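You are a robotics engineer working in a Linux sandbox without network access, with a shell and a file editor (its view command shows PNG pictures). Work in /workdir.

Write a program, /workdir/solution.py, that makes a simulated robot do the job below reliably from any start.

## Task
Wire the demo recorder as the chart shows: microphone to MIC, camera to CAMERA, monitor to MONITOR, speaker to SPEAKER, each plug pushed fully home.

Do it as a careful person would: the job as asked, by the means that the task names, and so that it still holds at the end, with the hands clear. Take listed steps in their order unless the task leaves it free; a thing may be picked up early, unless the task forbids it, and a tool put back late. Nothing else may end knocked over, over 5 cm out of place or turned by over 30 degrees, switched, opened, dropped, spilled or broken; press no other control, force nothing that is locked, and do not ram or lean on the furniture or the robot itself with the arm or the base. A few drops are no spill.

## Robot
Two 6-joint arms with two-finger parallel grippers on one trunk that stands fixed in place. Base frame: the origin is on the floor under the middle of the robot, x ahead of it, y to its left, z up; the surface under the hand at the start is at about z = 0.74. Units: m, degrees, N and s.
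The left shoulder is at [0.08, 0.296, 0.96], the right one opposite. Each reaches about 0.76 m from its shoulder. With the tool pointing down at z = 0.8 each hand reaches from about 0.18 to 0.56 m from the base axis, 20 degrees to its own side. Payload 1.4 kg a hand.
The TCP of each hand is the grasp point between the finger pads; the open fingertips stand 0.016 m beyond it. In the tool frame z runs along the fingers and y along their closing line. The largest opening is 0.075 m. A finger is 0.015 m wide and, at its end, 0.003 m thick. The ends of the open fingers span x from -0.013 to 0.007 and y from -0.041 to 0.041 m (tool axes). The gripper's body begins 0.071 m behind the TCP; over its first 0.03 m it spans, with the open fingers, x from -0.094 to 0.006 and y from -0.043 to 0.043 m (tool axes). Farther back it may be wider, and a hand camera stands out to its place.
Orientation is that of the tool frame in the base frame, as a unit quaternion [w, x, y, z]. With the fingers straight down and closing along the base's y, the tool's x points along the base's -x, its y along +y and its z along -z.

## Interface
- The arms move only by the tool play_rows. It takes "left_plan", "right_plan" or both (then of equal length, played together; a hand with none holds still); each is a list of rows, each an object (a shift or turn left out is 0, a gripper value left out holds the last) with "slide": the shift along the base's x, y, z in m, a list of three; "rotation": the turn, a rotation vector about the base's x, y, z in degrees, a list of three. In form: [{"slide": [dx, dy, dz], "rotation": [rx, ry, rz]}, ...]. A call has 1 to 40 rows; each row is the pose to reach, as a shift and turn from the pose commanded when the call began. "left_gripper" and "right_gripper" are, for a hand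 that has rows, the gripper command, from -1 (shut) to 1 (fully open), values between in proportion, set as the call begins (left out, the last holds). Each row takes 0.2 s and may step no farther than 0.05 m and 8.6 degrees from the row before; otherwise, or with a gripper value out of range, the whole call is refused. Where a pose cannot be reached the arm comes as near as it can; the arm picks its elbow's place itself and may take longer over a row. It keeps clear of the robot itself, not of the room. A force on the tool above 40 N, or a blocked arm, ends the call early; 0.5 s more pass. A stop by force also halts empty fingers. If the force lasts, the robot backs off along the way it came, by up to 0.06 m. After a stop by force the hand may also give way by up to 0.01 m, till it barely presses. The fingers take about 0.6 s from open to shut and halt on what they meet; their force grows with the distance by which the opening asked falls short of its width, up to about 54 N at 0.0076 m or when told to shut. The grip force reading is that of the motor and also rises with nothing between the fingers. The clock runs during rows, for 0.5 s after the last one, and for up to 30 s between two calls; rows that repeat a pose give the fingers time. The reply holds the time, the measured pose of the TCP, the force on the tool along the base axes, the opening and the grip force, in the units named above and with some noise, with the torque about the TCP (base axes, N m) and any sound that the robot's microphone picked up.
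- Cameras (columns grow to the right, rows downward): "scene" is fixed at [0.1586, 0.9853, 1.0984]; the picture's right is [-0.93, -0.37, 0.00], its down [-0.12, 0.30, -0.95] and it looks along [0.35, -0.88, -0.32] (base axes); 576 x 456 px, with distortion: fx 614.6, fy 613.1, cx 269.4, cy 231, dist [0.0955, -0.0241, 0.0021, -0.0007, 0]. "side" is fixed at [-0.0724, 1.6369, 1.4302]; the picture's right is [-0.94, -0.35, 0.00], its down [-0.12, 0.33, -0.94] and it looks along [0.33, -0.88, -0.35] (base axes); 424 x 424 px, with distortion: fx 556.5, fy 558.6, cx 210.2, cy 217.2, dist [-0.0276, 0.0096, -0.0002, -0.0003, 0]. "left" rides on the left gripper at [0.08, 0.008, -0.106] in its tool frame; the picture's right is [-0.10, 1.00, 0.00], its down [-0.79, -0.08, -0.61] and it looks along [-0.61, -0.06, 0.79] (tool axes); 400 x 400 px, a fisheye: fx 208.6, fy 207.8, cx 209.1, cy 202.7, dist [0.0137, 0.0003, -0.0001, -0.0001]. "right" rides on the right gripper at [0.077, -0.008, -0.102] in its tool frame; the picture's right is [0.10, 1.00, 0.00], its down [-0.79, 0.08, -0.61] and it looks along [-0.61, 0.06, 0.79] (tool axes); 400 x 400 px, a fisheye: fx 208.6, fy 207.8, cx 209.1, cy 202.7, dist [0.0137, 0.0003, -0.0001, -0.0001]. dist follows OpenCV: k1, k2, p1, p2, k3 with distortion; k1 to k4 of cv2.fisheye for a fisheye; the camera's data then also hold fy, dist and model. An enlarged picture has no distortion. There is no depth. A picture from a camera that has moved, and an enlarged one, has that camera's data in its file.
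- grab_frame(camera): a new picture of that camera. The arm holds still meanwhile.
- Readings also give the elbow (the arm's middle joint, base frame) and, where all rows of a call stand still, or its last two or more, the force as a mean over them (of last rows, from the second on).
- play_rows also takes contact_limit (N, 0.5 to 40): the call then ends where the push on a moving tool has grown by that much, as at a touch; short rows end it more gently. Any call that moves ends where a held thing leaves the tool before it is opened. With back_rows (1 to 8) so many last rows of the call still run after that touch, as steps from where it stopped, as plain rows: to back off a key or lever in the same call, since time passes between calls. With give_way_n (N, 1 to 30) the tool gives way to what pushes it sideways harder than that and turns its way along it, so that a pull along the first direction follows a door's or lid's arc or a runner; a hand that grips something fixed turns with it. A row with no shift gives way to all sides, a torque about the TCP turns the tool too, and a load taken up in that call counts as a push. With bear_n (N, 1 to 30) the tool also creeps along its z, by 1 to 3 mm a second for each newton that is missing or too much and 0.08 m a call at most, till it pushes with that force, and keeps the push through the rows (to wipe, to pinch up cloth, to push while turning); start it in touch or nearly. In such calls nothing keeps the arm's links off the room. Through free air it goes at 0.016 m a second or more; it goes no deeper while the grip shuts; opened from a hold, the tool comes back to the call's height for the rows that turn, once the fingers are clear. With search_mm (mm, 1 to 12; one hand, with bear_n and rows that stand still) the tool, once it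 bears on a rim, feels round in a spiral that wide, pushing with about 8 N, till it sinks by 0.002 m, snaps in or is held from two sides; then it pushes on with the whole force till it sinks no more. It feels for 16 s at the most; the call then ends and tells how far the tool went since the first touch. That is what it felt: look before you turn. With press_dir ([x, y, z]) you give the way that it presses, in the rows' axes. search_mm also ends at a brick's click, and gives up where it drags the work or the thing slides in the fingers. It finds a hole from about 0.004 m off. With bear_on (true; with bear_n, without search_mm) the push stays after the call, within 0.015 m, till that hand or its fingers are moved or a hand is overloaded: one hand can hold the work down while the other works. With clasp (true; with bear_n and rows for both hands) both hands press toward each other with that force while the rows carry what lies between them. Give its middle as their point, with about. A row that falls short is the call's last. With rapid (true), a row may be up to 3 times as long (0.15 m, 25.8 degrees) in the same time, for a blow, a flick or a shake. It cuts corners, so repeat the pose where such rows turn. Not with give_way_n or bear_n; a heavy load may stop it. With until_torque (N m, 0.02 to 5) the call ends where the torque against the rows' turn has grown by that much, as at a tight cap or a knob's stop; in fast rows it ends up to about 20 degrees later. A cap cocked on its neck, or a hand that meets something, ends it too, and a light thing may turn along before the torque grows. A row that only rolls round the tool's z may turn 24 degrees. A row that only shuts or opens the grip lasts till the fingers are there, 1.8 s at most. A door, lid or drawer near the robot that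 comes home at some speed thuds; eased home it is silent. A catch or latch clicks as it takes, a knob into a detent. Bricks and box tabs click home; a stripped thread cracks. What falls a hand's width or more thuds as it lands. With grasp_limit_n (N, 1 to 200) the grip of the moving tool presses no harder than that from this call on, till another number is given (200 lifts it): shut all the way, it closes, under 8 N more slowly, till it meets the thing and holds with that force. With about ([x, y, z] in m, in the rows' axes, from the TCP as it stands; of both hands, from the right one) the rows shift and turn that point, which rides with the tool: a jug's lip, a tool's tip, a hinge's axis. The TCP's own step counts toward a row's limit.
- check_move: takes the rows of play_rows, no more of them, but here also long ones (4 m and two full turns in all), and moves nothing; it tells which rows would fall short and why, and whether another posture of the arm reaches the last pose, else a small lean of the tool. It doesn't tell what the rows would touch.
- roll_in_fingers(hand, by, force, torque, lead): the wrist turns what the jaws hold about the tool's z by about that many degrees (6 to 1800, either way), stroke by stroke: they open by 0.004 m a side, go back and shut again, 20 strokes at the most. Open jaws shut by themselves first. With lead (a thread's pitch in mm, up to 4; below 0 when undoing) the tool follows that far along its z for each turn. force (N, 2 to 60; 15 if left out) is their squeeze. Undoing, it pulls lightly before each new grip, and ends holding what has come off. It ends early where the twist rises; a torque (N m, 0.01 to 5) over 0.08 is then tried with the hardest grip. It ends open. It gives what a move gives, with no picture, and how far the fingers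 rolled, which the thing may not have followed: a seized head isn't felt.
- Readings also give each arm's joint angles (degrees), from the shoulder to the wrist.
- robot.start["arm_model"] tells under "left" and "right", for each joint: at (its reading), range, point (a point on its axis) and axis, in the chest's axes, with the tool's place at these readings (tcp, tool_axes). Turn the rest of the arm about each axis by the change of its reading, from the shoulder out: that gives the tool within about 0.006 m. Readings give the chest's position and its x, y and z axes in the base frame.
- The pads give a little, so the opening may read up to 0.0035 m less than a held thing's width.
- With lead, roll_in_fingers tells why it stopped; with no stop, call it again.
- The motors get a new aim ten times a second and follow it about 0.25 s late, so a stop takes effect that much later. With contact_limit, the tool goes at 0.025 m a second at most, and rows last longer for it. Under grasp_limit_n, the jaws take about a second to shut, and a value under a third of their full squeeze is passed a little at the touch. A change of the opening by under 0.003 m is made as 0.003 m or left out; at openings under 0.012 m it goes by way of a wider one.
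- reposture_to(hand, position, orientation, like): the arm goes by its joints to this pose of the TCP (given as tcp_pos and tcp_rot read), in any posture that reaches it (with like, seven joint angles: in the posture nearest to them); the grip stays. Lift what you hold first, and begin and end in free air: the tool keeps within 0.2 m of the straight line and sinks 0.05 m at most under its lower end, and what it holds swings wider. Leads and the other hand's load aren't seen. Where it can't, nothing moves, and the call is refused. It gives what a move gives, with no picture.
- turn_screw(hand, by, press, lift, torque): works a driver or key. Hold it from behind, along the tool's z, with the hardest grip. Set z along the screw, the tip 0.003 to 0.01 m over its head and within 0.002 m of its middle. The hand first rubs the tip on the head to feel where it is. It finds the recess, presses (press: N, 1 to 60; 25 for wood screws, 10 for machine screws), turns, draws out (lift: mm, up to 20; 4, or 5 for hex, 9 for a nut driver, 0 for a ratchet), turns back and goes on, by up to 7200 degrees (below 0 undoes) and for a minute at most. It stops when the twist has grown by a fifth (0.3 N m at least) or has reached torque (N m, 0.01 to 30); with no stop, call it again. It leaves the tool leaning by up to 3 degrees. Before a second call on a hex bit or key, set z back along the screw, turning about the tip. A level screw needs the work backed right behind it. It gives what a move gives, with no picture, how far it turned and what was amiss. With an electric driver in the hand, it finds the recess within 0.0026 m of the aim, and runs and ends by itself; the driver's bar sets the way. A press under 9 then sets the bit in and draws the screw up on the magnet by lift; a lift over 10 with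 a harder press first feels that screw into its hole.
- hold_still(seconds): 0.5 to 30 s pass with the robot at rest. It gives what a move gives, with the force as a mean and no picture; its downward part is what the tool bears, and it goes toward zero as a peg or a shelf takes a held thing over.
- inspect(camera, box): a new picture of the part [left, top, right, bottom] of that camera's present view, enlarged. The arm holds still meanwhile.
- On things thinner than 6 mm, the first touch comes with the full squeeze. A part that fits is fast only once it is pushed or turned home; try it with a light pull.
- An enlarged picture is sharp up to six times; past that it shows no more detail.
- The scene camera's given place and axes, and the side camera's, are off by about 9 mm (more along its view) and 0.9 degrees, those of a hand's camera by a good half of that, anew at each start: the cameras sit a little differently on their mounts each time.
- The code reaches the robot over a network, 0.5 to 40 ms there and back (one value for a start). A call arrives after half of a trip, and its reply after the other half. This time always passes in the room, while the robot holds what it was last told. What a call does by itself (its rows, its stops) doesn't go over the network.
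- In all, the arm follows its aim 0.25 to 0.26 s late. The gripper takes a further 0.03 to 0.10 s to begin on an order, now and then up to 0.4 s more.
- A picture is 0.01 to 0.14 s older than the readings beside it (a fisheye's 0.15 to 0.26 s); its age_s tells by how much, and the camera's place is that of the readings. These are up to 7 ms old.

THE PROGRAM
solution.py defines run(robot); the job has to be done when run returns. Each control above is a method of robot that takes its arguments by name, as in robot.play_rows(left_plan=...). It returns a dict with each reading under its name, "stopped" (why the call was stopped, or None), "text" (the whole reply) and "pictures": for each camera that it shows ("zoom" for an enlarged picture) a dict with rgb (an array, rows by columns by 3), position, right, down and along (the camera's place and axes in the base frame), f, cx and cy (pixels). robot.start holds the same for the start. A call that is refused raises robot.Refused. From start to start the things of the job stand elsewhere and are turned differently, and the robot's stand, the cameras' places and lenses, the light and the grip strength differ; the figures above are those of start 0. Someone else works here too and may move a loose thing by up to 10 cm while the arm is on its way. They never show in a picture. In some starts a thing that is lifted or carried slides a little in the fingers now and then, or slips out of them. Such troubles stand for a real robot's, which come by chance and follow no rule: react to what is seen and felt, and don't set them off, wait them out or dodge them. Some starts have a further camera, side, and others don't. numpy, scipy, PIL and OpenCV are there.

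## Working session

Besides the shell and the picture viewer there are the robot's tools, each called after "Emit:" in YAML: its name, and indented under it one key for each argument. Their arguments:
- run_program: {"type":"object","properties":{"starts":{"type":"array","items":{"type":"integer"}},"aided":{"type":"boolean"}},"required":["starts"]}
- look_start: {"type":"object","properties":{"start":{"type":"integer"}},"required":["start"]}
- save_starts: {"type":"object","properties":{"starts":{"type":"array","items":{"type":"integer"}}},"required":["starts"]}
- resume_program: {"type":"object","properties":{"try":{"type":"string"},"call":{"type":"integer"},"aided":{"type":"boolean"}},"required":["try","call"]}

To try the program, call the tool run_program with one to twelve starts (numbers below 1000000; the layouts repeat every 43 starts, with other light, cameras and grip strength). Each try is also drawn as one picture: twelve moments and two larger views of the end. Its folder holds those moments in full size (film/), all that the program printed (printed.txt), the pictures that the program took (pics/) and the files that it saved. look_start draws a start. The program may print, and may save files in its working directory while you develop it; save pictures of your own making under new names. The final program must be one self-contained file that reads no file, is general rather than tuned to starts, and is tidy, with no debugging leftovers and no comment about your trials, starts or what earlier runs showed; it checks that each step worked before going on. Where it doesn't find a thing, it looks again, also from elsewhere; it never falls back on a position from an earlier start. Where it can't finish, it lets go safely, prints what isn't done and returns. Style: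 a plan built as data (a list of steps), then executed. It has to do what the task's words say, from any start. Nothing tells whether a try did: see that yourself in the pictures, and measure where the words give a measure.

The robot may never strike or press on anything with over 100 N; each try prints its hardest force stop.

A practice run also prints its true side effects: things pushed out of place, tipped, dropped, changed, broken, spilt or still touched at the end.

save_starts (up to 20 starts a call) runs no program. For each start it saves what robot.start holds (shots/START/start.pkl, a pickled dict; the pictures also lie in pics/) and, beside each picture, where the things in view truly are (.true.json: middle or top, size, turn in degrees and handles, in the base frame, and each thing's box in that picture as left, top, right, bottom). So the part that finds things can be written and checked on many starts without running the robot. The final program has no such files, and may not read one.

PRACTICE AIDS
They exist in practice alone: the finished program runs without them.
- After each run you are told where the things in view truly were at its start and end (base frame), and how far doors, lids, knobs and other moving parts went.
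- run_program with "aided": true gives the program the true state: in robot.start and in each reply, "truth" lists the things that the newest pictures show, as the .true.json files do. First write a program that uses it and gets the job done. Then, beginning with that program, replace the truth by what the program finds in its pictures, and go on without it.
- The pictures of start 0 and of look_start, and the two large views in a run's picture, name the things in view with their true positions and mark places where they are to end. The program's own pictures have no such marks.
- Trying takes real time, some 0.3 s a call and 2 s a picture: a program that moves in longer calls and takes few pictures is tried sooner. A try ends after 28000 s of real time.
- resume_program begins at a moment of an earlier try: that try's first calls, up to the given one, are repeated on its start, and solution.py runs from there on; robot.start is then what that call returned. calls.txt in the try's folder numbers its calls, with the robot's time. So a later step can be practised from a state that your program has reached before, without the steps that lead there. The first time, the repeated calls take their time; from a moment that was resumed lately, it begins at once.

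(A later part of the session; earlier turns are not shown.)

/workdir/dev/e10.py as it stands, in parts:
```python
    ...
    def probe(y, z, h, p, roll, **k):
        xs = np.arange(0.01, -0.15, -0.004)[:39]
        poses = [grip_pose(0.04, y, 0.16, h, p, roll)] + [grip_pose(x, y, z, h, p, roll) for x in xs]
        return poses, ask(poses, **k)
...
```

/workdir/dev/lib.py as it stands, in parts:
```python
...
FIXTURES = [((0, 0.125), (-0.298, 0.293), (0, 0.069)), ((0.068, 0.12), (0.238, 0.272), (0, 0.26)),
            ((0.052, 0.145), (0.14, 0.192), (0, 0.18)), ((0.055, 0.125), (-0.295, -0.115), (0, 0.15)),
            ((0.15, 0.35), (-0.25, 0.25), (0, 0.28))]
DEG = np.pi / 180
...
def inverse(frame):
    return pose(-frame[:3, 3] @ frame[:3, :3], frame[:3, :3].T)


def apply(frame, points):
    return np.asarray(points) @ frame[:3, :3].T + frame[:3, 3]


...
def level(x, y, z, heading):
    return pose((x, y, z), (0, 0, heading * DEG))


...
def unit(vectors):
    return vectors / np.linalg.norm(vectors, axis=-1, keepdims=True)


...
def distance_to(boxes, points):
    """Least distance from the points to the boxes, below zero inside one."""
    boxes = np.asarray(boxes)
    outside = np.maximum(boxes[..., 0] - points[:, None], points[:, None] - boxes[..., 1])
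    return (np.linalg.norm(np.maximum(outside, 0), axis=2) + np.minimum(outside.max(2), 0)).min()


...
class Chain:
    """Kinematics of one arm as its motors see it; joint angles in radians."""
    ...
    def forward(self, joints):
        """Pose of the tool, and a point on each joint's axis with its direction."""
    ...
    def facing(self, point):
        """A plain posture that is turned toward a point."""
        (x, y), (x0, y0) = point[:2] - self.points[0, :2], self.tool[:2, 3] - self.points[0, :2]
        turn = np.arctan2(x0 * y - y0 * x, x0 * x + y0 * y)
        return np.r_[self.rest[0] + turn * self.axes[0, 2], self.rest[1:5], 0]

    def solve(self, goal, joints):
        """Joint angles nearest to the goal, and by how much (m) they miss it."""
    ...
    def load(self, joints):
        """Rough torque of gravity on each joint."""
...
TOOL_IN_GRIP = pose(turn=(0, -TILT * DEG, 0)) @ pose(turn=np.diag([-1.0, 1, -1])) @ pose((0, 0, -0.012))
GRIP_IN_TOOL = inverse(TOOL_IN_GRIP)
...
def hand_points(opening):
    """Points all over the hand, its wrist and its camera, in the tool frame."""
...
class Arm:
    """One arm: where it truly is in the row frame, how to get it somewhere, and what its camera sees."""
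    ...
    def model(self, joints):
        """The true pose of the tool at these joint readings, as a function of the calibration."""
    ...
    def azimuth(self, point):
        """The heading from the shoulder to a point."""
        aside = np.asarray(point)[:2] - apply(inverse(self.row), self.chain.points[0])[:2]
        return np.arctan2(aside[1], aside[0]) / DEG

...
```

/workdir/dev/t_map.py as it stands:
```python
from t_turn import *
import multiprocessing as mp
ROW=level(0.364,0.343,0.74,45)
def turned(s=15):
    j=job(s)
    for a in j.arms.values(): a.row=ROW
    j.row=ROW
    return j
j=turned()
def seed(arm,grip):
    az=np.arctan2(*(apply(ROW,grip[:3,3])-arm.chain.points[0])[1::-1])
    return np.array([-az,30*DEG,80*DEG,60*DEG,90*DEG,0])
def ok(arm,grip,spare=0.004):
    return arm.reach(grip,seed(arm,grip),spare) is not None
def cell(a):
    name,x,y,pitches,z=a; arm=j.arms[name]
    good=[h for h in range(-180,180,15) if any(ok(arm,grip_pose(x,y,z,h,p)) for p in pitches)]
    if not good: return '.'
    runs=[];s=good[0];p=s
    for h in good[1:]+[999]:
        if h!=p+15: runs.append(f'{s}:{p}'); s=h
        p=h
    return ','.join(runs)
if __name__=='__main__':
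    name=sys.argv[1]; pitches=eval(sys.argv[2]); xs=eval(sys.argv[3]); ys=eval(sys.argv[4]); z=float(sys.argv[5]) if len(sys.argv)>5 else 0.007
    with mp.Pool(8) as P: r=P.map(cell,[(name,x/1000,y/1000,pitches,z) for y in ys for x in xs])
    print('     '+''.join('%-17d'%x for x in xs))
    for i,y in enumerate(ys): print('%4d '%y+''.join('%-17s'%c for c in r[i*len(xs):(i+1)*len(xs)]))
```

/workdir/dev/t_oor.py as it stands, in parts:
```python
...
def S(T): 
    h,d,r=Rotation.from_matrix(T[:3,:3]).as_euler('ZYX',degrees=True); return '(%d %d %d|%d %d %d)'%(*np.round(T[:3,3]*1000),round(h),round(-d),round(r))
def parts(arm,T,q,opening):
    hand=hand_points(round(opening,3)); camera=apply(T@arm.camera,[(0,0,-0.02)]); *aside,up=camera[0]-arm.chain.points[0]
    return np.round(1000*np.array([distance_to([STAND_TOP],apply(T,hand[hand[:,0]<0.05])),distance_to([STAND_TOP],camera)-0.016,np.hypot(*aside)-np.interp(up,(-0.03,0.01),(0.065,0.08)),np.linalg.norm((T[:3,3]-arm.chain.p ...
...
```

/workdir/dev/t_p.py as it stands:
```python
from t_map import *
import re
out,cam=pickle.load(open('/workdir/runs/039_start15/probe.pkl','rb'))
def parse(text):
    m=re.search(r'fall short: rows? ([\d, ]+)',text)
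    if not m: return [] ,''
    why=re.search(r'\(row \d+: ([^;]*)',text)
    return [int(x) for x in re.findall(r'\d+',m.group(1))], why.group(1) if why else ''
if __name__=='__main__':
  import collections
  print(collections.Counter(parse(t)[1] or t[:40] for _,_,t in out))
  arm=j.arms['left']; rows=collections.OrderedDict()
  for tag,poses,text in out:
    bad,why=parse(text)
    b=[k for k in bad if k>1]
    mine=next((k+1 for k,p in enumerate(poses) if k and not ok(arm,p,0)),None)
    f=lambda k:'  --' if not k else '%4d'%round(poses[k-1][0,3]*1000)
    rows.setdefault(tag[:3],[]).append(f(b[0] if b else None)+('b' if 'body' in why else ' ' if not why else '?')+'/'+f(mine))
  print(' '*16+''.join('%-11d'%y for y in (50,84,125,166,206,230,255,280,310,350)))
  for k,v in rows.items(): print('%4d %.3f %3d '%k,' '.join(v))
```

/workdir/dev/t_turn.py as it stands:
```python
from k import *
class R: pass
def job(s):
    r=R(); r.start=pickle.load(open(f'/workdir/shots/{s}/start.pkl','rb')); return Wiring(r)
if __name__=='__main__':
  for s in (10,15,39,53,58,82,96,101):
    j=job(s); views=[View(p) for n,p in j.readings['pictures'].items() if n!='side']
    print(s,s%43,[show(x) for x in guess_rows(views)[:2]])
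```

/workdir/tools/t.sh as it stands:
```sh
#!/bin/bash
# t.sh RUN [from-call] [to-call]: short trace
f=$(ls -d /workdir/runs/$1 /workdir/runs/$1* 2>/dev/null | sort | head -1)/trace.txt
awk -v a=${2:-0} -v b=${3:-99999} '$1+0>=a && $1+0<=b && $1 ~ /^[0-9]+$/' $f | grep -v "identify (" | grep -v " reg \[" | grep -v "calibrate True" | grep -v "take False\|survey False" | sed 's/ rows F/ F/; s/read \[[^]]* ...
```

```bash
cd /workdir/dev; cat > t_p3.py <<'E'
from t_oor import *
out,cam=pickle.load(open('/workdir/runs/042_start15/probe.pkl','rb'))
def parse(text):
    m=re.search(r'fall short: row ([\d, ]+)\(row \d+: ([^;]*)',text)
    return ([int(k) for k in m[1].split(',')],m[2]) if m else ([],'')
def limit(poses,text):
    bad,why=parse(text); b=[k for k in bad if k>1]
    return (poses[b[0]-2][0,3] if b and b[0]>2 else 0.099 if b else -0.15)*1000
if __name__=='__main__':
    D={t[1:]:limit(p,x) for t,p,x in out if t[0]=='s'}
    ws=sorted({k[-1] for k in D}); print(ws); P=(0,-6,-12,-17,-20,-24,-28,-35); print('pitch',P)
    for y in (0.014,0.028,0.042,0.07,0.084,0.098,0.152,0.166,0.18,0.241,0.255,0.269):
        print(y,' | '.join(' '.join('%4d'%D[y,z,p,0,w] for p in P) for z,w in ((0.032,ws[0]),(0.04,ws[0]),(0.05,ws[0]),(0.04,ws[-1]))))
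    for y,rs in ((0.084,(-15,-30,-45,-60,15,30,45,60)),(0.255,(-15,-30,-45,-60,15,30,45,60))):
        for r in rs: print(y,r,' | '.join(' '.join('%4d'%D[round(y+d,3),0.04,p,r,ws[0]] for p in P) for d in (-0.014,0,0.014)))
E
OMP_NUM_THREADS=1 python3 t_p3.py
```

```text
[0.0155, 0.0335]
pitch (0, -6, -12, -17, -20, -24, -28, -35)
0.014  -90  -98 -122 -150 -150 -150 -150 -150 |  -90 -102 -150 -150 -150 -150 -150 -150 |  -90 -126 -150 -150 -150 -150 -150 -150 |  -90 -102 -150 -150 -150 -150 -150 -150
0.028  -78  -86 -110 -150 -150 -150 -150 -150 |  -78  -90 -150 -150 -150 -150 -150 -150 |  -78 -114 -150 -150 -150 -150 -150 -150 |  -78  -90 -150 -150 -150 -150 -150 -150
0.042  -66  -70  -94 -150 -150 -150 -150 -150 |  -66  -74 -150 -150 -150 -150 -150 -150 |  -66  -98 -150 -150 -150 -150 -150 -150 |  -66  -74 -150 -150 -150 -150 -150 -150
0.07  -38  -46  -66 -150 -150 -150 -150 -150 |  -38  -46 -150 -150 -150 -150 -150 -150 |  -38  -70 -150 -150 -150 -150 -150 -150 |  -38  -46 -150 -150 -150 -150 -150 -150
0.084  -22  -30  -54 -134 -137 -150 -150 -150 |  -22  -33 -126 -150 -150 -150 -150 -150 |  -22  -58 -137 -150 -150 -150 -150 -150 |  -22  -33 -126 -134 -137 -150 -150 -150
0.098  -10  -18  -42 -122 -126 -130 -137 -150 |  -10  -22 -110 -126 -130 -137 -150 -150 |  -10  -42 -118 -130 -134 -137 -150 -150 |  -10  -22 -110 -118 -122 -126 -134 -150
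0.152   99   99   99  -66  -70  -78  -82  -94 |   99   99  -58  -66  -74  -82  -90  -98 |   99   10  -58  -70  -82  -86  -90  -94 |   99   99  -58  -66  -70  -74  -82  -90
0.166   99   99   99  -54  -62  -66  -74  -82 |   99   99  -46  -58  -62  -70  -74  -82 |   99   99  -46  -62  -66  -70  -78  -82 |   99   99  -46  -54  -58  -62  -70  -78
0.18   99   99   99  -46  -54  -62  -66  -74 |   99   99  -33  -49  -58  -62  -66  -74 |   99   99  -38  -54  -58  -62  -70  -74 |   99   99  -33  -49  -58  -62  -66  -74
0.241   99   99   99  -30  -42  -58  -70  -78 |   99   99  -18  -38  -49  -66  -70  -78 |   99   99  -26  -49  -62  -66  -70  -78 |   99   99  -18  -38  -49  -62  -70  -74
0.255   99   99    6  -38  -49  -66  -82  -94 |   99   99  -26  -46  -58  -74  -82  -94 |   99   10  -33  -58  -74  -78  -82  -94 |   99   99  -26  -46  -58  -70  -74  -82
0.269   99   99  -10  -58  -70  -86  -98 -106 |   99   10  -42  -66  -82  -94  -98 -106 |   99   -6  -58  -86  -90  -94  -98 -106 |   99   10  -42  -66  -78  -82  -90  -98
0.084 -15  -22  -26  -46 -122 -130 -137 -150 -150 |   -6  -10  -30 -106 -114 -122 -130 -150 |    6    2  -18  -94  -98 -102 -114 -126
0.084 -30  -10  -10  -10  -22  -33 -106 -110 -118 |    6    6    6   -6  -22  -90  -94 -110 |   99   99   99   10   -6  -74  -82  -98
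0.084 -45    6    6    6    6    6    6    2  -22 |   99   99   99   99   99   99   99  -10 |   99   99   99   99   99   99   99    6
0.084 -60   99   99   99   99   99   99   99   99 |   99   99   99   99   99   99   99   99 |   99   99   99   99   99   99   99    6
0.084 15  -54  -74 -110 -150 -150 -150 -150 -150 |  -38  -62  -94 -150 -150 -150 -150 -150 |  -26  -46  -82 -150 -150 -150 -150 -150
0.084 30  -70  -90 -118 -150 -150 -150 -150 -150 |  -58  -74 -106 -130 -150 -150 -150 -150 |  -42  -62  -90 -118 -150 -150 -150 -150
0.084 45  -86 -106 -130 -150 -150 -150 -150 -150 |  -74  -90 -114 -137 -150 -150 -150 -150 |  -58  -78  -98 -122 -137 -150 -150 -150
0.084 60 -102 -122 -150 -150 -150   99   99   99 |  -86 -110 -130 -150 -150   99   99   99 |  -74  -94 -118 -137 -150 -150   99   99
0.255 -15   99   99  -10  -54  -70  -82  -90  -98 |   99    2  -26  -90  -94  -98 -102 -110 |    2  -10  -38 -102 -106 -110 -118 -126
0.255 -30   99   -2  -22  -46  -66 -102 -102 -102 |    2  -14  -33  -58  -78 -114 -114 -114 |  -14  -30  -49  -74  -94 -130 -130 -130
0.255 -45    2  -18  -38  -54  -66  -82  -98 -106 |  -10  -30  -49  -66  -78  -98 -110 -118 |  -26  -46  -66  -82  -94 -110 -126 -134
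0.255 -60   -6  -30  -49  -70  -82  -98 -106   99 |  -22  -42  -66  -86  -94 -110 -122   99 |  -33  -58  -78  -98 -110 -126   99   99
0.255 15   99   99   99  -38  -49  -62  -66  -74 |   99   99   99  -33  -46  -62  -70  -78 |   99   99    6  -33  -46  -62  -78  -90
0.255 30   99   99   99   10  -54  -62  -66  -74 |   99   99   99   10  -46  -62  -66  -74 |   99   99   99   10  -38  -54  -66  -78
0.255 45   99   99   99   99    6  -10  -26  -74 |   99   99   99   99   99    6  -14  -74 |   99   99   99   99   99   99    2  -74
0.255 60   99   99   99    6   -6  -22  -38  -62 |   99   99   99   99   10  -10  -22  -46 |   99   99   99   99   99    6  -10  -33
```

```bash
cd /workdir/dev; cat > t_data.py <<'E'
# boundary data of all probes -> out/bound.pkl
from t_p3 import *
import t_p
arm=j.arms['left']; R=[]
sets=[(t[-1],p,x) for t,p,x in out]+[(0.075,p,x) for t,p,x in t_p.out]+[(t[5],p,x) for t,p,x in pickle.load(open('/workdir/runs/040_start15/probe.pkl','rb'))[0]]
for w,poses,text in sets:
    bad,why=parse(text)
    if why and 'body' not in why or 1 in bad or 'REFUSED' in text: continue
    T=np.array([ROW@p@TOOL_IN_GRIP for p in poses[1:]]); b=[k-2 for k in bad if k>1]
    if not b: kind,M='good',T[-1]
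    elif b[0]==0: kind,M='bad',T[0]
    else:
        kind,M='edge',T[b[0]].copy(); M[:3,3]=T[b[0]-1,:3,3]
    q,miss=arm.chain.solve(M,arm.chain.facing(M[:3,3]))
    if miss>1e-3: continue
    R.append((kind,M,q,w))
    if kind=='edge' and b[0]>4:
        M=T[b[0]-4]; R.append(('good',M,arm.chain.solve(M,q)[0],w))
pickle.dump(R,open('/workdir/out/bound.pkl','wb'))
import collections; print(collections.Counter(r[0] for r in R))
E=[(parts(arm,M,q,w),M,q,w) for k,M,q,w in R if k=='edge']; e=np.array([p.min() for p,*_ in E]); a=np.array([p.argmin() for p,*_ in E])
for k in range(4): print(k,(a==k).sum(),np.percentile(e[a==k],[0,5,25,50,75,95,100]) if (a==k).any() else '')
big=[x for x in E if x[0].min()>9]; print(len(big))
for p,M,q,w in big[::max(1,len(big)//25)]: print(S(inverse(ROW)@M@GRIP_IN_TOOL),p,(q/DEG).round().astype(int),round(w*1000))
E
OMP_NUM_THREADS=1 python3 t_data.py | sed 's/  */ /g'
```

```text
Counter({'good': 2844, 'edge': 1964, 'bad': 348})
0 893 [-14. -4. -1. 1. 3. 6. 21.]
1 804 [-7. -5. -1. 2. 4. 8. 21.]
2 259 [-49. -14.1 -7. -4. -1.5 5. 24. ]
3 8 [-6. -5.3 -1.75 3. 11.5 13.65 14. ]
41
(-38 241 40|0 -17 0) [17 10 44 97] [-60 1 151 13 86 -15] 16
(-46 241 50|5 -16 16) [10 19 22 88] [-48 -3 154 13 104 -7] 16
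(-46 255 40|0 -17 0) [10 10 47 93] [-65 1 152 14 85 -19] 16
(-42 255 50|9 -15 31) [13 10 23 95] [-39 3 154 9 121 -2] 16
(-46 255 40|5 -19 16) [13 15 34 93] [-51 2 152 12 103 -10] 16
(-34 269 50|9 -15 31) [ 18 10 35 108] [-43 4 154 6 119 -6] 16
(-46 269 40|5 -19 16) [12 15 42 98] [-55 2 152 11 102 -13] 16
(-46 269 50|10 -17 32) [13 16 28 97] [-43 4 153 10 120 -5] 16
(-54 269 40|13 -21 32) [11 12 26 90] [-43 9 151 12 120 -2] 16
(-114 369 90|78 3 0) [ 42 12 36 105] [-90 -23 160 12 108 27] 16
(-82 329 60|31 -12 0) [48 19 33 99] [-88 -7 153 14 86 -11] 16
(-46 236 40|0 -19 -14) [17 10 46 89] [-70 6 147 19 73 -18] 16
(-106 131 130|-85 -1 23) [21 63 60 28] [-40 -64 163 54 64 -80] 16
(-90 281 5|21 -38 18) [15 10 41 68] [-61 22 142 22 105 -5] 16
(-18 217 130|0 12 0) [ 49 30 13 106] [-58 -40 162 15 81 -10] 16
(-26 253 90|0 0 7) [ 26 21 35 108] [-61 -23 159 11 87 -17] 16
(-18 219 90|0 1 10) [ 32 18 22 108] [-46 -23 161 9 98 -6] 16
(-38 241 40|0 -17 0) [17 10 44 97] [-60 1 151 13 86 -15] 34
(-50 241 40|0 -20 0) [10 16 39 86] [-61 1 151 16 87 -15] 34
(-46 258 60|0 -11 0) [11 17 42 93] [-68 -9 155 15 82 -21] 34
(-126 127 200|-80 7 14) [ 73 114 45 11] [-54 -55 145 76 52 -87] 34
(-118 136 130|-52 11 0) [18 33 16 14] [-61 -57 161 56 51 -61] 34
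(-138 365 40|75 -20 0) [29 16 36 92] [-105 3 149 17 93 15] 34
(-42 230 40|2 -19 0) [16 13 35 91] [-58 1 151 15 88 -10] 34
(-6 247 90|0 4 0) [ 39 10 50 125] [-65 -19 159 6 78 -16] 34
(-18 248 90|21 4 0) [ 39 11 23 114] [-59 -23 161 6 94 6] 34
(-40 206 40|0 -17 0) [17 10 26 88] [-51 -1 153 13 88 -6] 75
(-36 230 40|0 -17 0) [20 10 40 96] [-57 1 151 13 87 -12] 75
(-44 255 40|0 -17 0) [11 10 49 95] [-65 1 151 14 85 -19] 75
(-24 206 90|0 0 0) [ 36 20 16 101] [-52 -24 160 12 86 -6] 75
(-20 230 90|0 0 0) [ 35 20 30 109] [-60 -21 158 12 82 -13] 75
(-36 255 90|0 0 0) [ 18 20 35 100] [-70 -23 159 14 77 -21] 75
(-125 133 130|22 2 13) [15 57 32 13] [ 10 -26 150 61 126 75] 75
(-65 259 40|31 -20 0) [19 16 17 78] [-68 0 152 16 92 8] 75
(-70 339 90|39 -2 4) [ 60 26 24 112] [-83 -19 156 12 93 -2] 75
(-30 210 60|0 -9 0) [21 13 25 97] [-53 -10 156 11 87 -7] 34
(-45 209 60|0 -14 0) [15 23 14 83] [-52 -10 155 17 88 -7] 34
(-50 267 60|0 -8 0) [12 11 45 92] [-72 -11 157 13 80 -25] 34
(-95 284 40|54 -21 0) [17 19 14 63] [-80 -3 154 18 94 20] 34
(-65 251 20|14 -28 9) [13 11 31 76] [-57 11 147 17 98 -3] 16
(-35 144 90|-27 1 0) [38 19 24 93] [-40 -26 161 14 79 -18] 16
```

```bash
cd /workdir/dev; cat > t_fit4.py <<'E'
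from t_map import *
from scipy.optimize import least_squares
np.set_printoptions(precision=4,suppress=True)
arm=j.arms['left']; R=pickle.load(open('/workdir/out/bound.pkl','rb'))
R=[r for i,r in enumerate(R) if r[0]!='good' or i%3==0]
kind=np.array([r[0] for r in R]); T=np.array([r[1] for r in R]); W=np.array([r[3] for r in R]); Q=np.array([r[2] for r in R])
F=[arm.chain.forward(q) for q in Q]; P=np.array([f[1] for f in F]); A=np.array([f[2] for f in F])
def sd(P,X,Y,Z1):
    o=np.stack([P[...,0]-X,P[...,1]-Y,P[...,2]-Z1],-1)
    return np.linalg.norm(np.maximum(o,0),axis=-1)+np.minimum(o.max(-1),0)
def seg(X,a,b):
    d=(b-a)[:,None]; s=np.clip(((X-a[:,None])*d).sum(-1)/(d*d).sum(-1),0,1); return np.linalg.norm(X-a[:,None]-s[...,None]*d,axis=-1)
def tf(L): return np.einsum('nij,kj->nki',T[:,:3,:3],L)+T[:,None,:3,3]
H=[]
for i in range(len(R)):
    h=hand_points(round(W[i],3)); h=apply(T[i],h[h[:,0]<0.05]); 
    k=np.r_[np.argsort(sd(h,0.16,0.43,0.857))[:25],np.argsort(np.linalg.norm((h-P[i,0])[:,:2],axis=1))[:10],np.argsort(seg(h[None],P[i,1][None],P[i,2][None])[0])[:10],np.argsort(np.linalg.norm(h-P[i,1],axis=1))[:10]]; H.append(h[k])
H=np.array(H)
names='X Y Z back up r R0 R1 h R2 m side'.split()
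p0=np.r_[0.16,0.43,0.857,0.02,0,0.016,0.045,0.045,0.02,0.035,0,0.004]
def parts(p):
    X,Y,Z,back,up,r,R0,R1,h,R2,m,side=p
    C=tf(apply(arm.camera,[(side,up,-back),(-side,up,-back)])); o=[]
    for pts,rad in ((H,m),(C,r)):
        o+=[sd(pts,X,Y,Z).min(1)-rad, seg(pts,P[:,0]-(0,0,0.12),P[:,0]).min(1)-R0-rad, seg(pts,P[:,1]-h*A[:,1],P[:,1]+h*A[:,1]).min(1)-R1-rad, seg(pts,P[:,1],P[:,2]).min(1)-R2-rad]
    return np.array(o).T
def res(p):
    d=parts(p).min(1); return np.r_[np.where(kind=='edge',d,np.where(kind=='good',np.minimum(d,0),np.maximum(d,0))),(p-p0)*0.05]/0.001
r=least_squares(res,p0,loss='soft_l1',f_scale=2,x_scale=0.01,max_nfev=40); p=r.x
print(r.cost,dict(zip(names,p.round(4))))
d=parts(p); e=d.min(1)*1000; a=d.argmin(1)
for k in range(8):
    s=(a==k)&(kind=='edge')
    if s.any(): print(k,s.sum(),np.percentile(e[s],[0,5,25,50,75,95,100]).round(1))
print('good',np.percentile(e[kind=='good'],[0,1,5]),'bad',np.percentile(e[kind=='bad'],[95,99,100]))
from t_oor import S
for i in np.where((kind=='edge')&(abs(e)>8))[0][::4][:16]: print(S(inverse(ROW)@T[i]@GRIP_IN_TOOL),(d[i]*1000).round().astype(int),(Q[i]/DEG).round().astype(int))
E
OMP_NUM_THREADS=1 python3 t_fit4.py | sed 's/  */ /g; s/np.float64//g'
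```

```text
6086.115930828846 {'X': (0.1624), 'Y': (0.4322), 'Z': (0.857), 'back': (0.0195), 'up': (0.0072), 'r': (0.0194), 'R0': (0.0443), 'R1': (0.0415), 'h': (-0.0146), 'R2': (0.0437), 'm': (-0.0012), 'side': (-0.0)}
0 955 [-13. -4.7 -1.6 0.1 1.9 5.3 17.3]
2 11 [-17.4 -15.4 -12.2 -6.7 -3.4 1.7 1.8]
3 3 [-6.5 -6.4 -6.1 -5.7 -1.4 2. 2.9]
4 787 [-8.8 -4.3 -1.8 0.1 1.6 6.3 28.6]
5 47 [-5.4 -4.1 -2.4 -0.1 2.5 11.1 21.2]
6 98 [-13.8 -10.3 -3.3 0.1 2.5 6.2 19. ]
7 63 [-6.5 -3.7 -0.6 1.5 3.1 4.9 5.5]
good [-10.3719 -2.7834 0.935 ] bad [-2.0111 -0.0291 0.5607]
(-38 180 50|0 -12 0) [ 11 116 85 74 11 20 35 33] [-44 -8 157 11 90 1]
(-38 241 40|5 -16 16) [ 15 128 99 87 10 35 45 46] [-47 1 154 9 104 -6]
(-46 255 40|0 -17 0) [ 9 123 97 83 12 51 55 57] [-65 1 152 14 85 -19]
(-46 255 40|5 -19 16) [ 11 128 101 90 16 39 43 45] [-51 2 152 12 103 -10]
(-46 269 40|5 -19 16) [ 10 127 101 90 16 46 48 51] [-55 2 152 11 102 -13]
(-42 220 60|21 -7 0) [ 9 97 62 55 10 13 32 31] [-52 -15 161 10 96 12]
(-54 289 90|45 -6 -20) [ 43 106 72 69 32 17 16 18] [-89 -20 158 15 74 11]
(-82 240 130|0 -12 0) [ 16 89 58 60 92 26 -10 -3] [-66 -30 149 43 83 -20]
(-138 335 20|0 -29 17) [-9 75 50 41 12 74 73 81] [-81 1 162 4 99 -45]
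(-86 216 130|-7 -14 -6) [ 9 86 55 57 96 26 -11 -4] [-63 -28 148 46 78 -21]
(-26 253 90|0 0 7) [ 25 103 64 57 24 40 38 41] [-61 -23 159 11 87 -17]
(-86 67 20|67 -40 -12) [-10 78 55 46 88 140 127 135] [-29 2 164 4 81 91]
(-38 241 40|0 -17 0) [ 15 130 102 87 12 49 53 55] [-60 1 151 13 86 -15]
(-30 227 130|0 10 0) [40 91 51 49 37 17 13 15] [-64 -42 162 19 78 -14]
(-98 214 130|-17 -18 10) [ 6 63 36 36 105 29 -10 0] [-45 -34 151 47 95 -21]
(-138 365 40|75 -20 0) [ 28 130 109 94 18 42 45 45] [-105 3 149 17 93 15]
```

```bash
cd /workdir/dev; cat > t_wrist.py <<'E'
from t_oor import *
import os
res=[]
for f in sorted(glob.glob('/workdir/runs/03[0-6]_*/log.pkl')+glob.glob('/workdir/runs/041_*/log.pkl')):
    d=os.path.dirname(f); sn=[s for s in glob.glob(d+'/snap_*.pkl') if 'cal_left' in s or 'snap_camera' in s]
    if not sn: continue
    D=pickle.load(open(sorted(sn)[-1],'rb')); v=dict(D['arms']['left']); c=Chain.__new__(Chain); c.__dict__.update(v['chain']); v['chain']=c; arm=Arm.__new__(Arm); arm.__dict__.update(v)
    L=pickle.load(open(f,'rb')); best=(9,)
    for i,e in enumerate(L):
        if not e or e[0]!='play_rows' or 'left_plan' not in e[1]: continue
        r=e[2]; q=np.array(r['left_joint angles'])[c.used]*DEG; T=arm.model(q)(arm.state)
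        w=apply(T,(-0.044,0,-0.17)); m=w+0.065*unit(np.cross(T[:3,2],level(0,0,0,arm.azimuth(w))[:3,1])); dist=distance_to(FIXTURES,m[None])
        if 'leant' in r['text']: print('  LEANT',d[-11:],i,(m*1000).round(),round(dist*1000))
        else: best=min(best,(dist,tuple((m*1000).round().astype(int).tolist()),i))
    res.append((best,d[-12:]))
for b,d in sorted(res)[:12]: print(d,round(b[0]*1000),b[1:])
print(len(res), apply(inverse(c.tool),c.points[3:]).round(3))
E
OMP_NUM_THREADS=1 python3 t_wrist.py; sed -n '/^def resting/,$p' ../src/d_plugs.py | head -120
```

```text
  LEANT 041_start10 14 [-89. 300. 322.] 171
  LEANT 041_start15 10 [-31. 299. 319.] 119
  LEANT 041_start15 48 [ 39. 292. 257.] 35
  LEANT 041_start15 50 [ 39. 292. 257.] 36
  LEANT 041_start15 51 [ 39. 292. 257.] 36
  LEANT 041_start15 52 [ 38. 292. 258.] 36
  LEANT 041_start15 53 [ 38. 292. 259.] 36
  LEANT 041_start15 54 [ 33. 285. 274.] 40
  LEANT 041_start15 55 [ -52. -317.  355.] 226
  LEANT 041_start15 84 [ 55. 299. 248.] 30
  LEANT 041_start15 86 [ 54. 299. 251.] 30
  LEANT 041_start15 87 [ 54. 299. 251.] 30
  LEANT 041_start15 88 [ 53. 297. 269.] 31
  LEANT 041_start39 17 [ 44. 215. 247.] 33
  LEANT 041_start39 18 [-74. 370. 265.] 172
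/041_start10 27 ((53, 145, 207), 898)
/033_start36 28 ((56, 284, 283), 20)
/041_start39 30 ((55, 125, 206), 277)
/032_start68 37 ((37, 279, 279), 542)
/041_start15 37 ((23, -242, 168), 449)
/032_start73 45 ((11, 211, 171), 258)
/033_start21 46 ((28, 252, 282), 318)
033_start111 47 ((28, 240, 283), 321)
30_start8625 47 ((13, 175, 207), 192)
/032_start80 53 ((39, 311, 282), 28)
/033_start33 54 ((19, 234, 282), 24)
/032_start77 55 ((19, 274, 283), 20)
60 [[-0.04  0.   -0.24]
 [-0.08  0.01 -0.17]
 [-0.04  0.   -0.13]]
def resting(lead, x, y, heading, pitch=0, roll=0):
    """The pose of a plug that touches the bench in this attitude."""
    plug = grip_pose(x, y, 0, heading, pitch, roll)
    return pose((0, 0, -apply(plug, np.vstack(plug_solids(lead)))[:, 2].min())) @ plug


def fit_lying(view, lead, guess, spread, hidden, dips=()):
    """Fits a plug on the bench. A flat one may stand on its narrow side, and a bent cable may dip a plug's nose."""
    place = *guess[:2, 3], heading_of(guess)
    best = fit_plug(view, lead, resting(lead, *place), spread, hidden)
    if best[1] > (0.93 if dips else 0.85):
        return best
    loose = np.maximum(spread, (0, 0, 0.0015, 8 * DEG, 5 * DEG, 0))
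    fits = [fit_plug(view, lead, resting(lead, *place, -dip), loose, hidden) for dip in dips]
    # Seen from behind, the top face alone looks like a dipped plug that lies farther on.
    fits = [(plug, agreed - 25 * max(0, (inverse(guess) @ plug)[0, 3])) for plug, agreed in fits if plug[2, 0] < -0.07]
    if lead.body[0] != lead.body[1]:
        fits.append(fit_plug(view, lead, resting(lead, *place, 0, 90), spread[[0, 2, 1, 3, 5, 4]], hidden))
    return max([best] + [other for other in fits if other[1] > 0.25 + 0.77 * best[1]], key=lambda result: result[1])


def plastic_on(view, lead, hidden, frame, xs, ys):
    """Map of this lead's plastic on a patch of a frame's xy plane, in steps of 1 mm; one half where it is hidden."""
    x, y = np.mgrid[slice(*xs, 0.001), slice(*ys, 0.001)]
    points = apply(frame, np.dstack([x, y, 0 * x]))
    shown = view.sees(points) & (view.sample(points, np.float32(hidden)) == 0)
    return np.where(shown, view.sample(points, likeness(view, lead, hidden)[0]), 0.5)


def streaks(mask):
    """Those blots of a map that are long enough to be pieces of a lead."""
    _, labels, stats, _ = cv2.connectedComponentsWithStats(np.uint8(mask))
    return mask & (stats[:, 2:4].max(1) > 45)[labels]


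def spot_plugs(view, lead, hidden):
    """Likely poses of this lead's plugs on the bench, with their scores, best first."""
    step, half = 0.001, 30
    x, y = np.mgrid[-0.22:0.22:step, -0.22:0.22:step]
    plane = np.dstack([x + view.frame[0, 3], y + view.frame[1, 3], np.full_like(x, lead.body[1] / 2)])
    steep = unit(view.frame[:3, 3] - plane)[..., 2] > 0.5
    shown = np.float32(view.sees(plane) & steep & (view.sample(plane, np.float32(hidden)) == 0))
    plastic, foreign = (view.sample(plane, image) * shown for image in likeness(view, lead, hidden))
    foreign = np.maximum(0.4 * (1 - shown), 0.5 * (foreign + plastic))
    offsets = np.dstack(np.mgrid[-half:half + 1, -half:half + 1] * step)
    scores = []
    for heading in range(0, 360, 10):
        ahead, aside = (offsets @ level(0, 0, 0, heading)[:2, :2]).transpose(2, 0, 1)
        aside = abs(aside) - lead.body[0] / 2
        body = (abs(ahead) < BODY_END) & (aside < 0)
        relief = (ahead < -BODY_END) & (ahead > RELIEF_END - 0.003) & (aside < 0.003 - lead.body[0] / 2)
        around = (abs(ahead) < 0.027) & (aside < 0.009) & (aside > 0.003)
        around |= (abs(abs(ahead) - 0.023) < 0.004) & (aside > 0.006 - lead.body[0] / 2) & (aside < 0.003) & (ahead < 0)
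        around |= (abs(ahead - (0.028 if lead is GREY else 0.023)) < 0.004) & (aside < 0.003)
        scores.append(cv2.filter2D(plastic, -1, np.float32(0.85 * body / body.sum() + 0.15 * relief / relief.sum()))
                      - cv2.filter2D(foreign, -1, np.float32(around / around.sum())))
    on_top = (plane[..., 0] > BENCH_EDGE + 0.003) & (abs(plane[..., 1]) < BENCH_SIDE - 0.003)
    best, turn, found = np.max(scores, axis=0) * on_top, np.argmax(scores, axis=0), []
    while best.max() > 0.4 and len(found) < 4:
        at = np.unravel_index(best.argmax(), best.shape)
        found.append((best[at], level(*plane[at], 10 * turn[at])))
        best[np.linalg.norm(plane - plane[at], axis=2) < 0.04] = 0
    return found
```

```bash
cd /workdir; grep -n "== step MONITOR" runs/041_start15/trace.txt | head -2;  W=140 tools/t.sh 041_start15 332 375 | grep -v "fit#.*q 0.[0-6]" | head -30; W=140 tools/t.sh 041_start39 0 9999 | grep -A22 "== step camera" | tail -12
```

```text
326: 335 == step MONITOR
792: 829 == step MONITOR
 333 tips False [ 0.1 -1.3 3.2 0.1 0.1 -0.1]
 335 !! carry_out/calibrate the right arm could not get its bearings
 335 == step MONITOR
 338 spot#206 [('0.46', '-119 -430 170')]
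 340 spot#207 [('0.54', '-113 -433 0')]
 343 spot#212 [('0.46', '-116 -432 170'), ('0.43', '-201 -326 90')]
 345 spot#213 [('0.57', '-123 -436 180')]
 346 plug (-118.7 -441.7 5.5 | -170.5 -0.6 0.4)
 346 use Hold(pitch=0, pinch=0.007, short=0) room 76.2
 349 fit#217 take (-123.1 -440.3 5.7 | -173.0 0.2 -0.1) q 0.91 rel (4.1 -2.0 -0.3 | -2.5 0.2 -0.1)
 349 fit#218 take (-119.4 -441.5 4.5 | -172.5 0.9 -0.1) q 0.92 rel (1.2 -0.3 -3.3 | -2.0 -7.1 0.2)
 352 !! carry_out/connect/turn_round/take the fingers did not get the plug
 352 recover w 0.0
 358 spot#223 []
 360 spot#224 [('0.41', '-201 -314 90')]
 362 spot#225 [('0.69', '-115 -460 -170')]
 363 plug (-113.8 -461.2 5.4 | -167.9 -0.8 0.6)
 363 use Hold(pitch=0, pinch=0.007, short=0) room 77.1
 363 !! carry_out/connect/turn_round/take/travel no way leads there
 363 recover w 75.0
 369 spot#230 [('0.60', '-113 -457 -170')]
 370 plug (-112.5 -459.7 5.7 | -167.0 -0.9 0.9)
 370 use Hold(pitch=0, pinch=0.007, short=0) room 76.4
 373 fit#234 take (-117.6 -459.0 5.7 | -169.9 -0.9 0.2) q 0.94 rel (4.8 -1.8 -0.3 | -2.9 -0.9 0.2)
 254 fit#132 take (-121.6 -57.3 7.8 | 39.5 2.3 -30.3) q 0.93 rel (1.0 1.2 -0.1 | -0.8 -5.7 -30.2)
 254 fit#133 take (-122.0 -57.6 8.4 | 39.5 3.6 -27.0) q 0.94 rel (0.9 1.2 -1.3 | -0.9 -12.4 -26.7)
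 254 fit#134 take (-122.3 -58.1 9.6 | 39.1 6.5 -16.7) q 0.81 rel (0.8 1.0 -1.9 | -1.4 -17.5 -16.1)
 254 fit#135 take (-124.7 -64.5 10.5 | 38.0 0.1 90.4) q 0.44 rel (-6.0 -0.0 2.3 | -0.1 -2.4 0.4)
 257 took at (-127.7 -64.0 5.2 | 40.4 15.0 -0.0) w 11.5
 258 !! carry_out/connect/insert/measure_hold the plug has slipped out
 258 recover w 11.4
 263 [play_rows] left hand out of reach, approached as far as the arm can: row 2 (row 2: the arm would meet the robot's body; short by 0.009
 263 !! carry_out/connect/find_plug/survey/look_down/travel  out of reach
 265 spot#137 []
 267 spot#138 [('0.80', '-81 -56 -90')]
 269 spot#139 [('0.91', '-80 -58 -80')]
```

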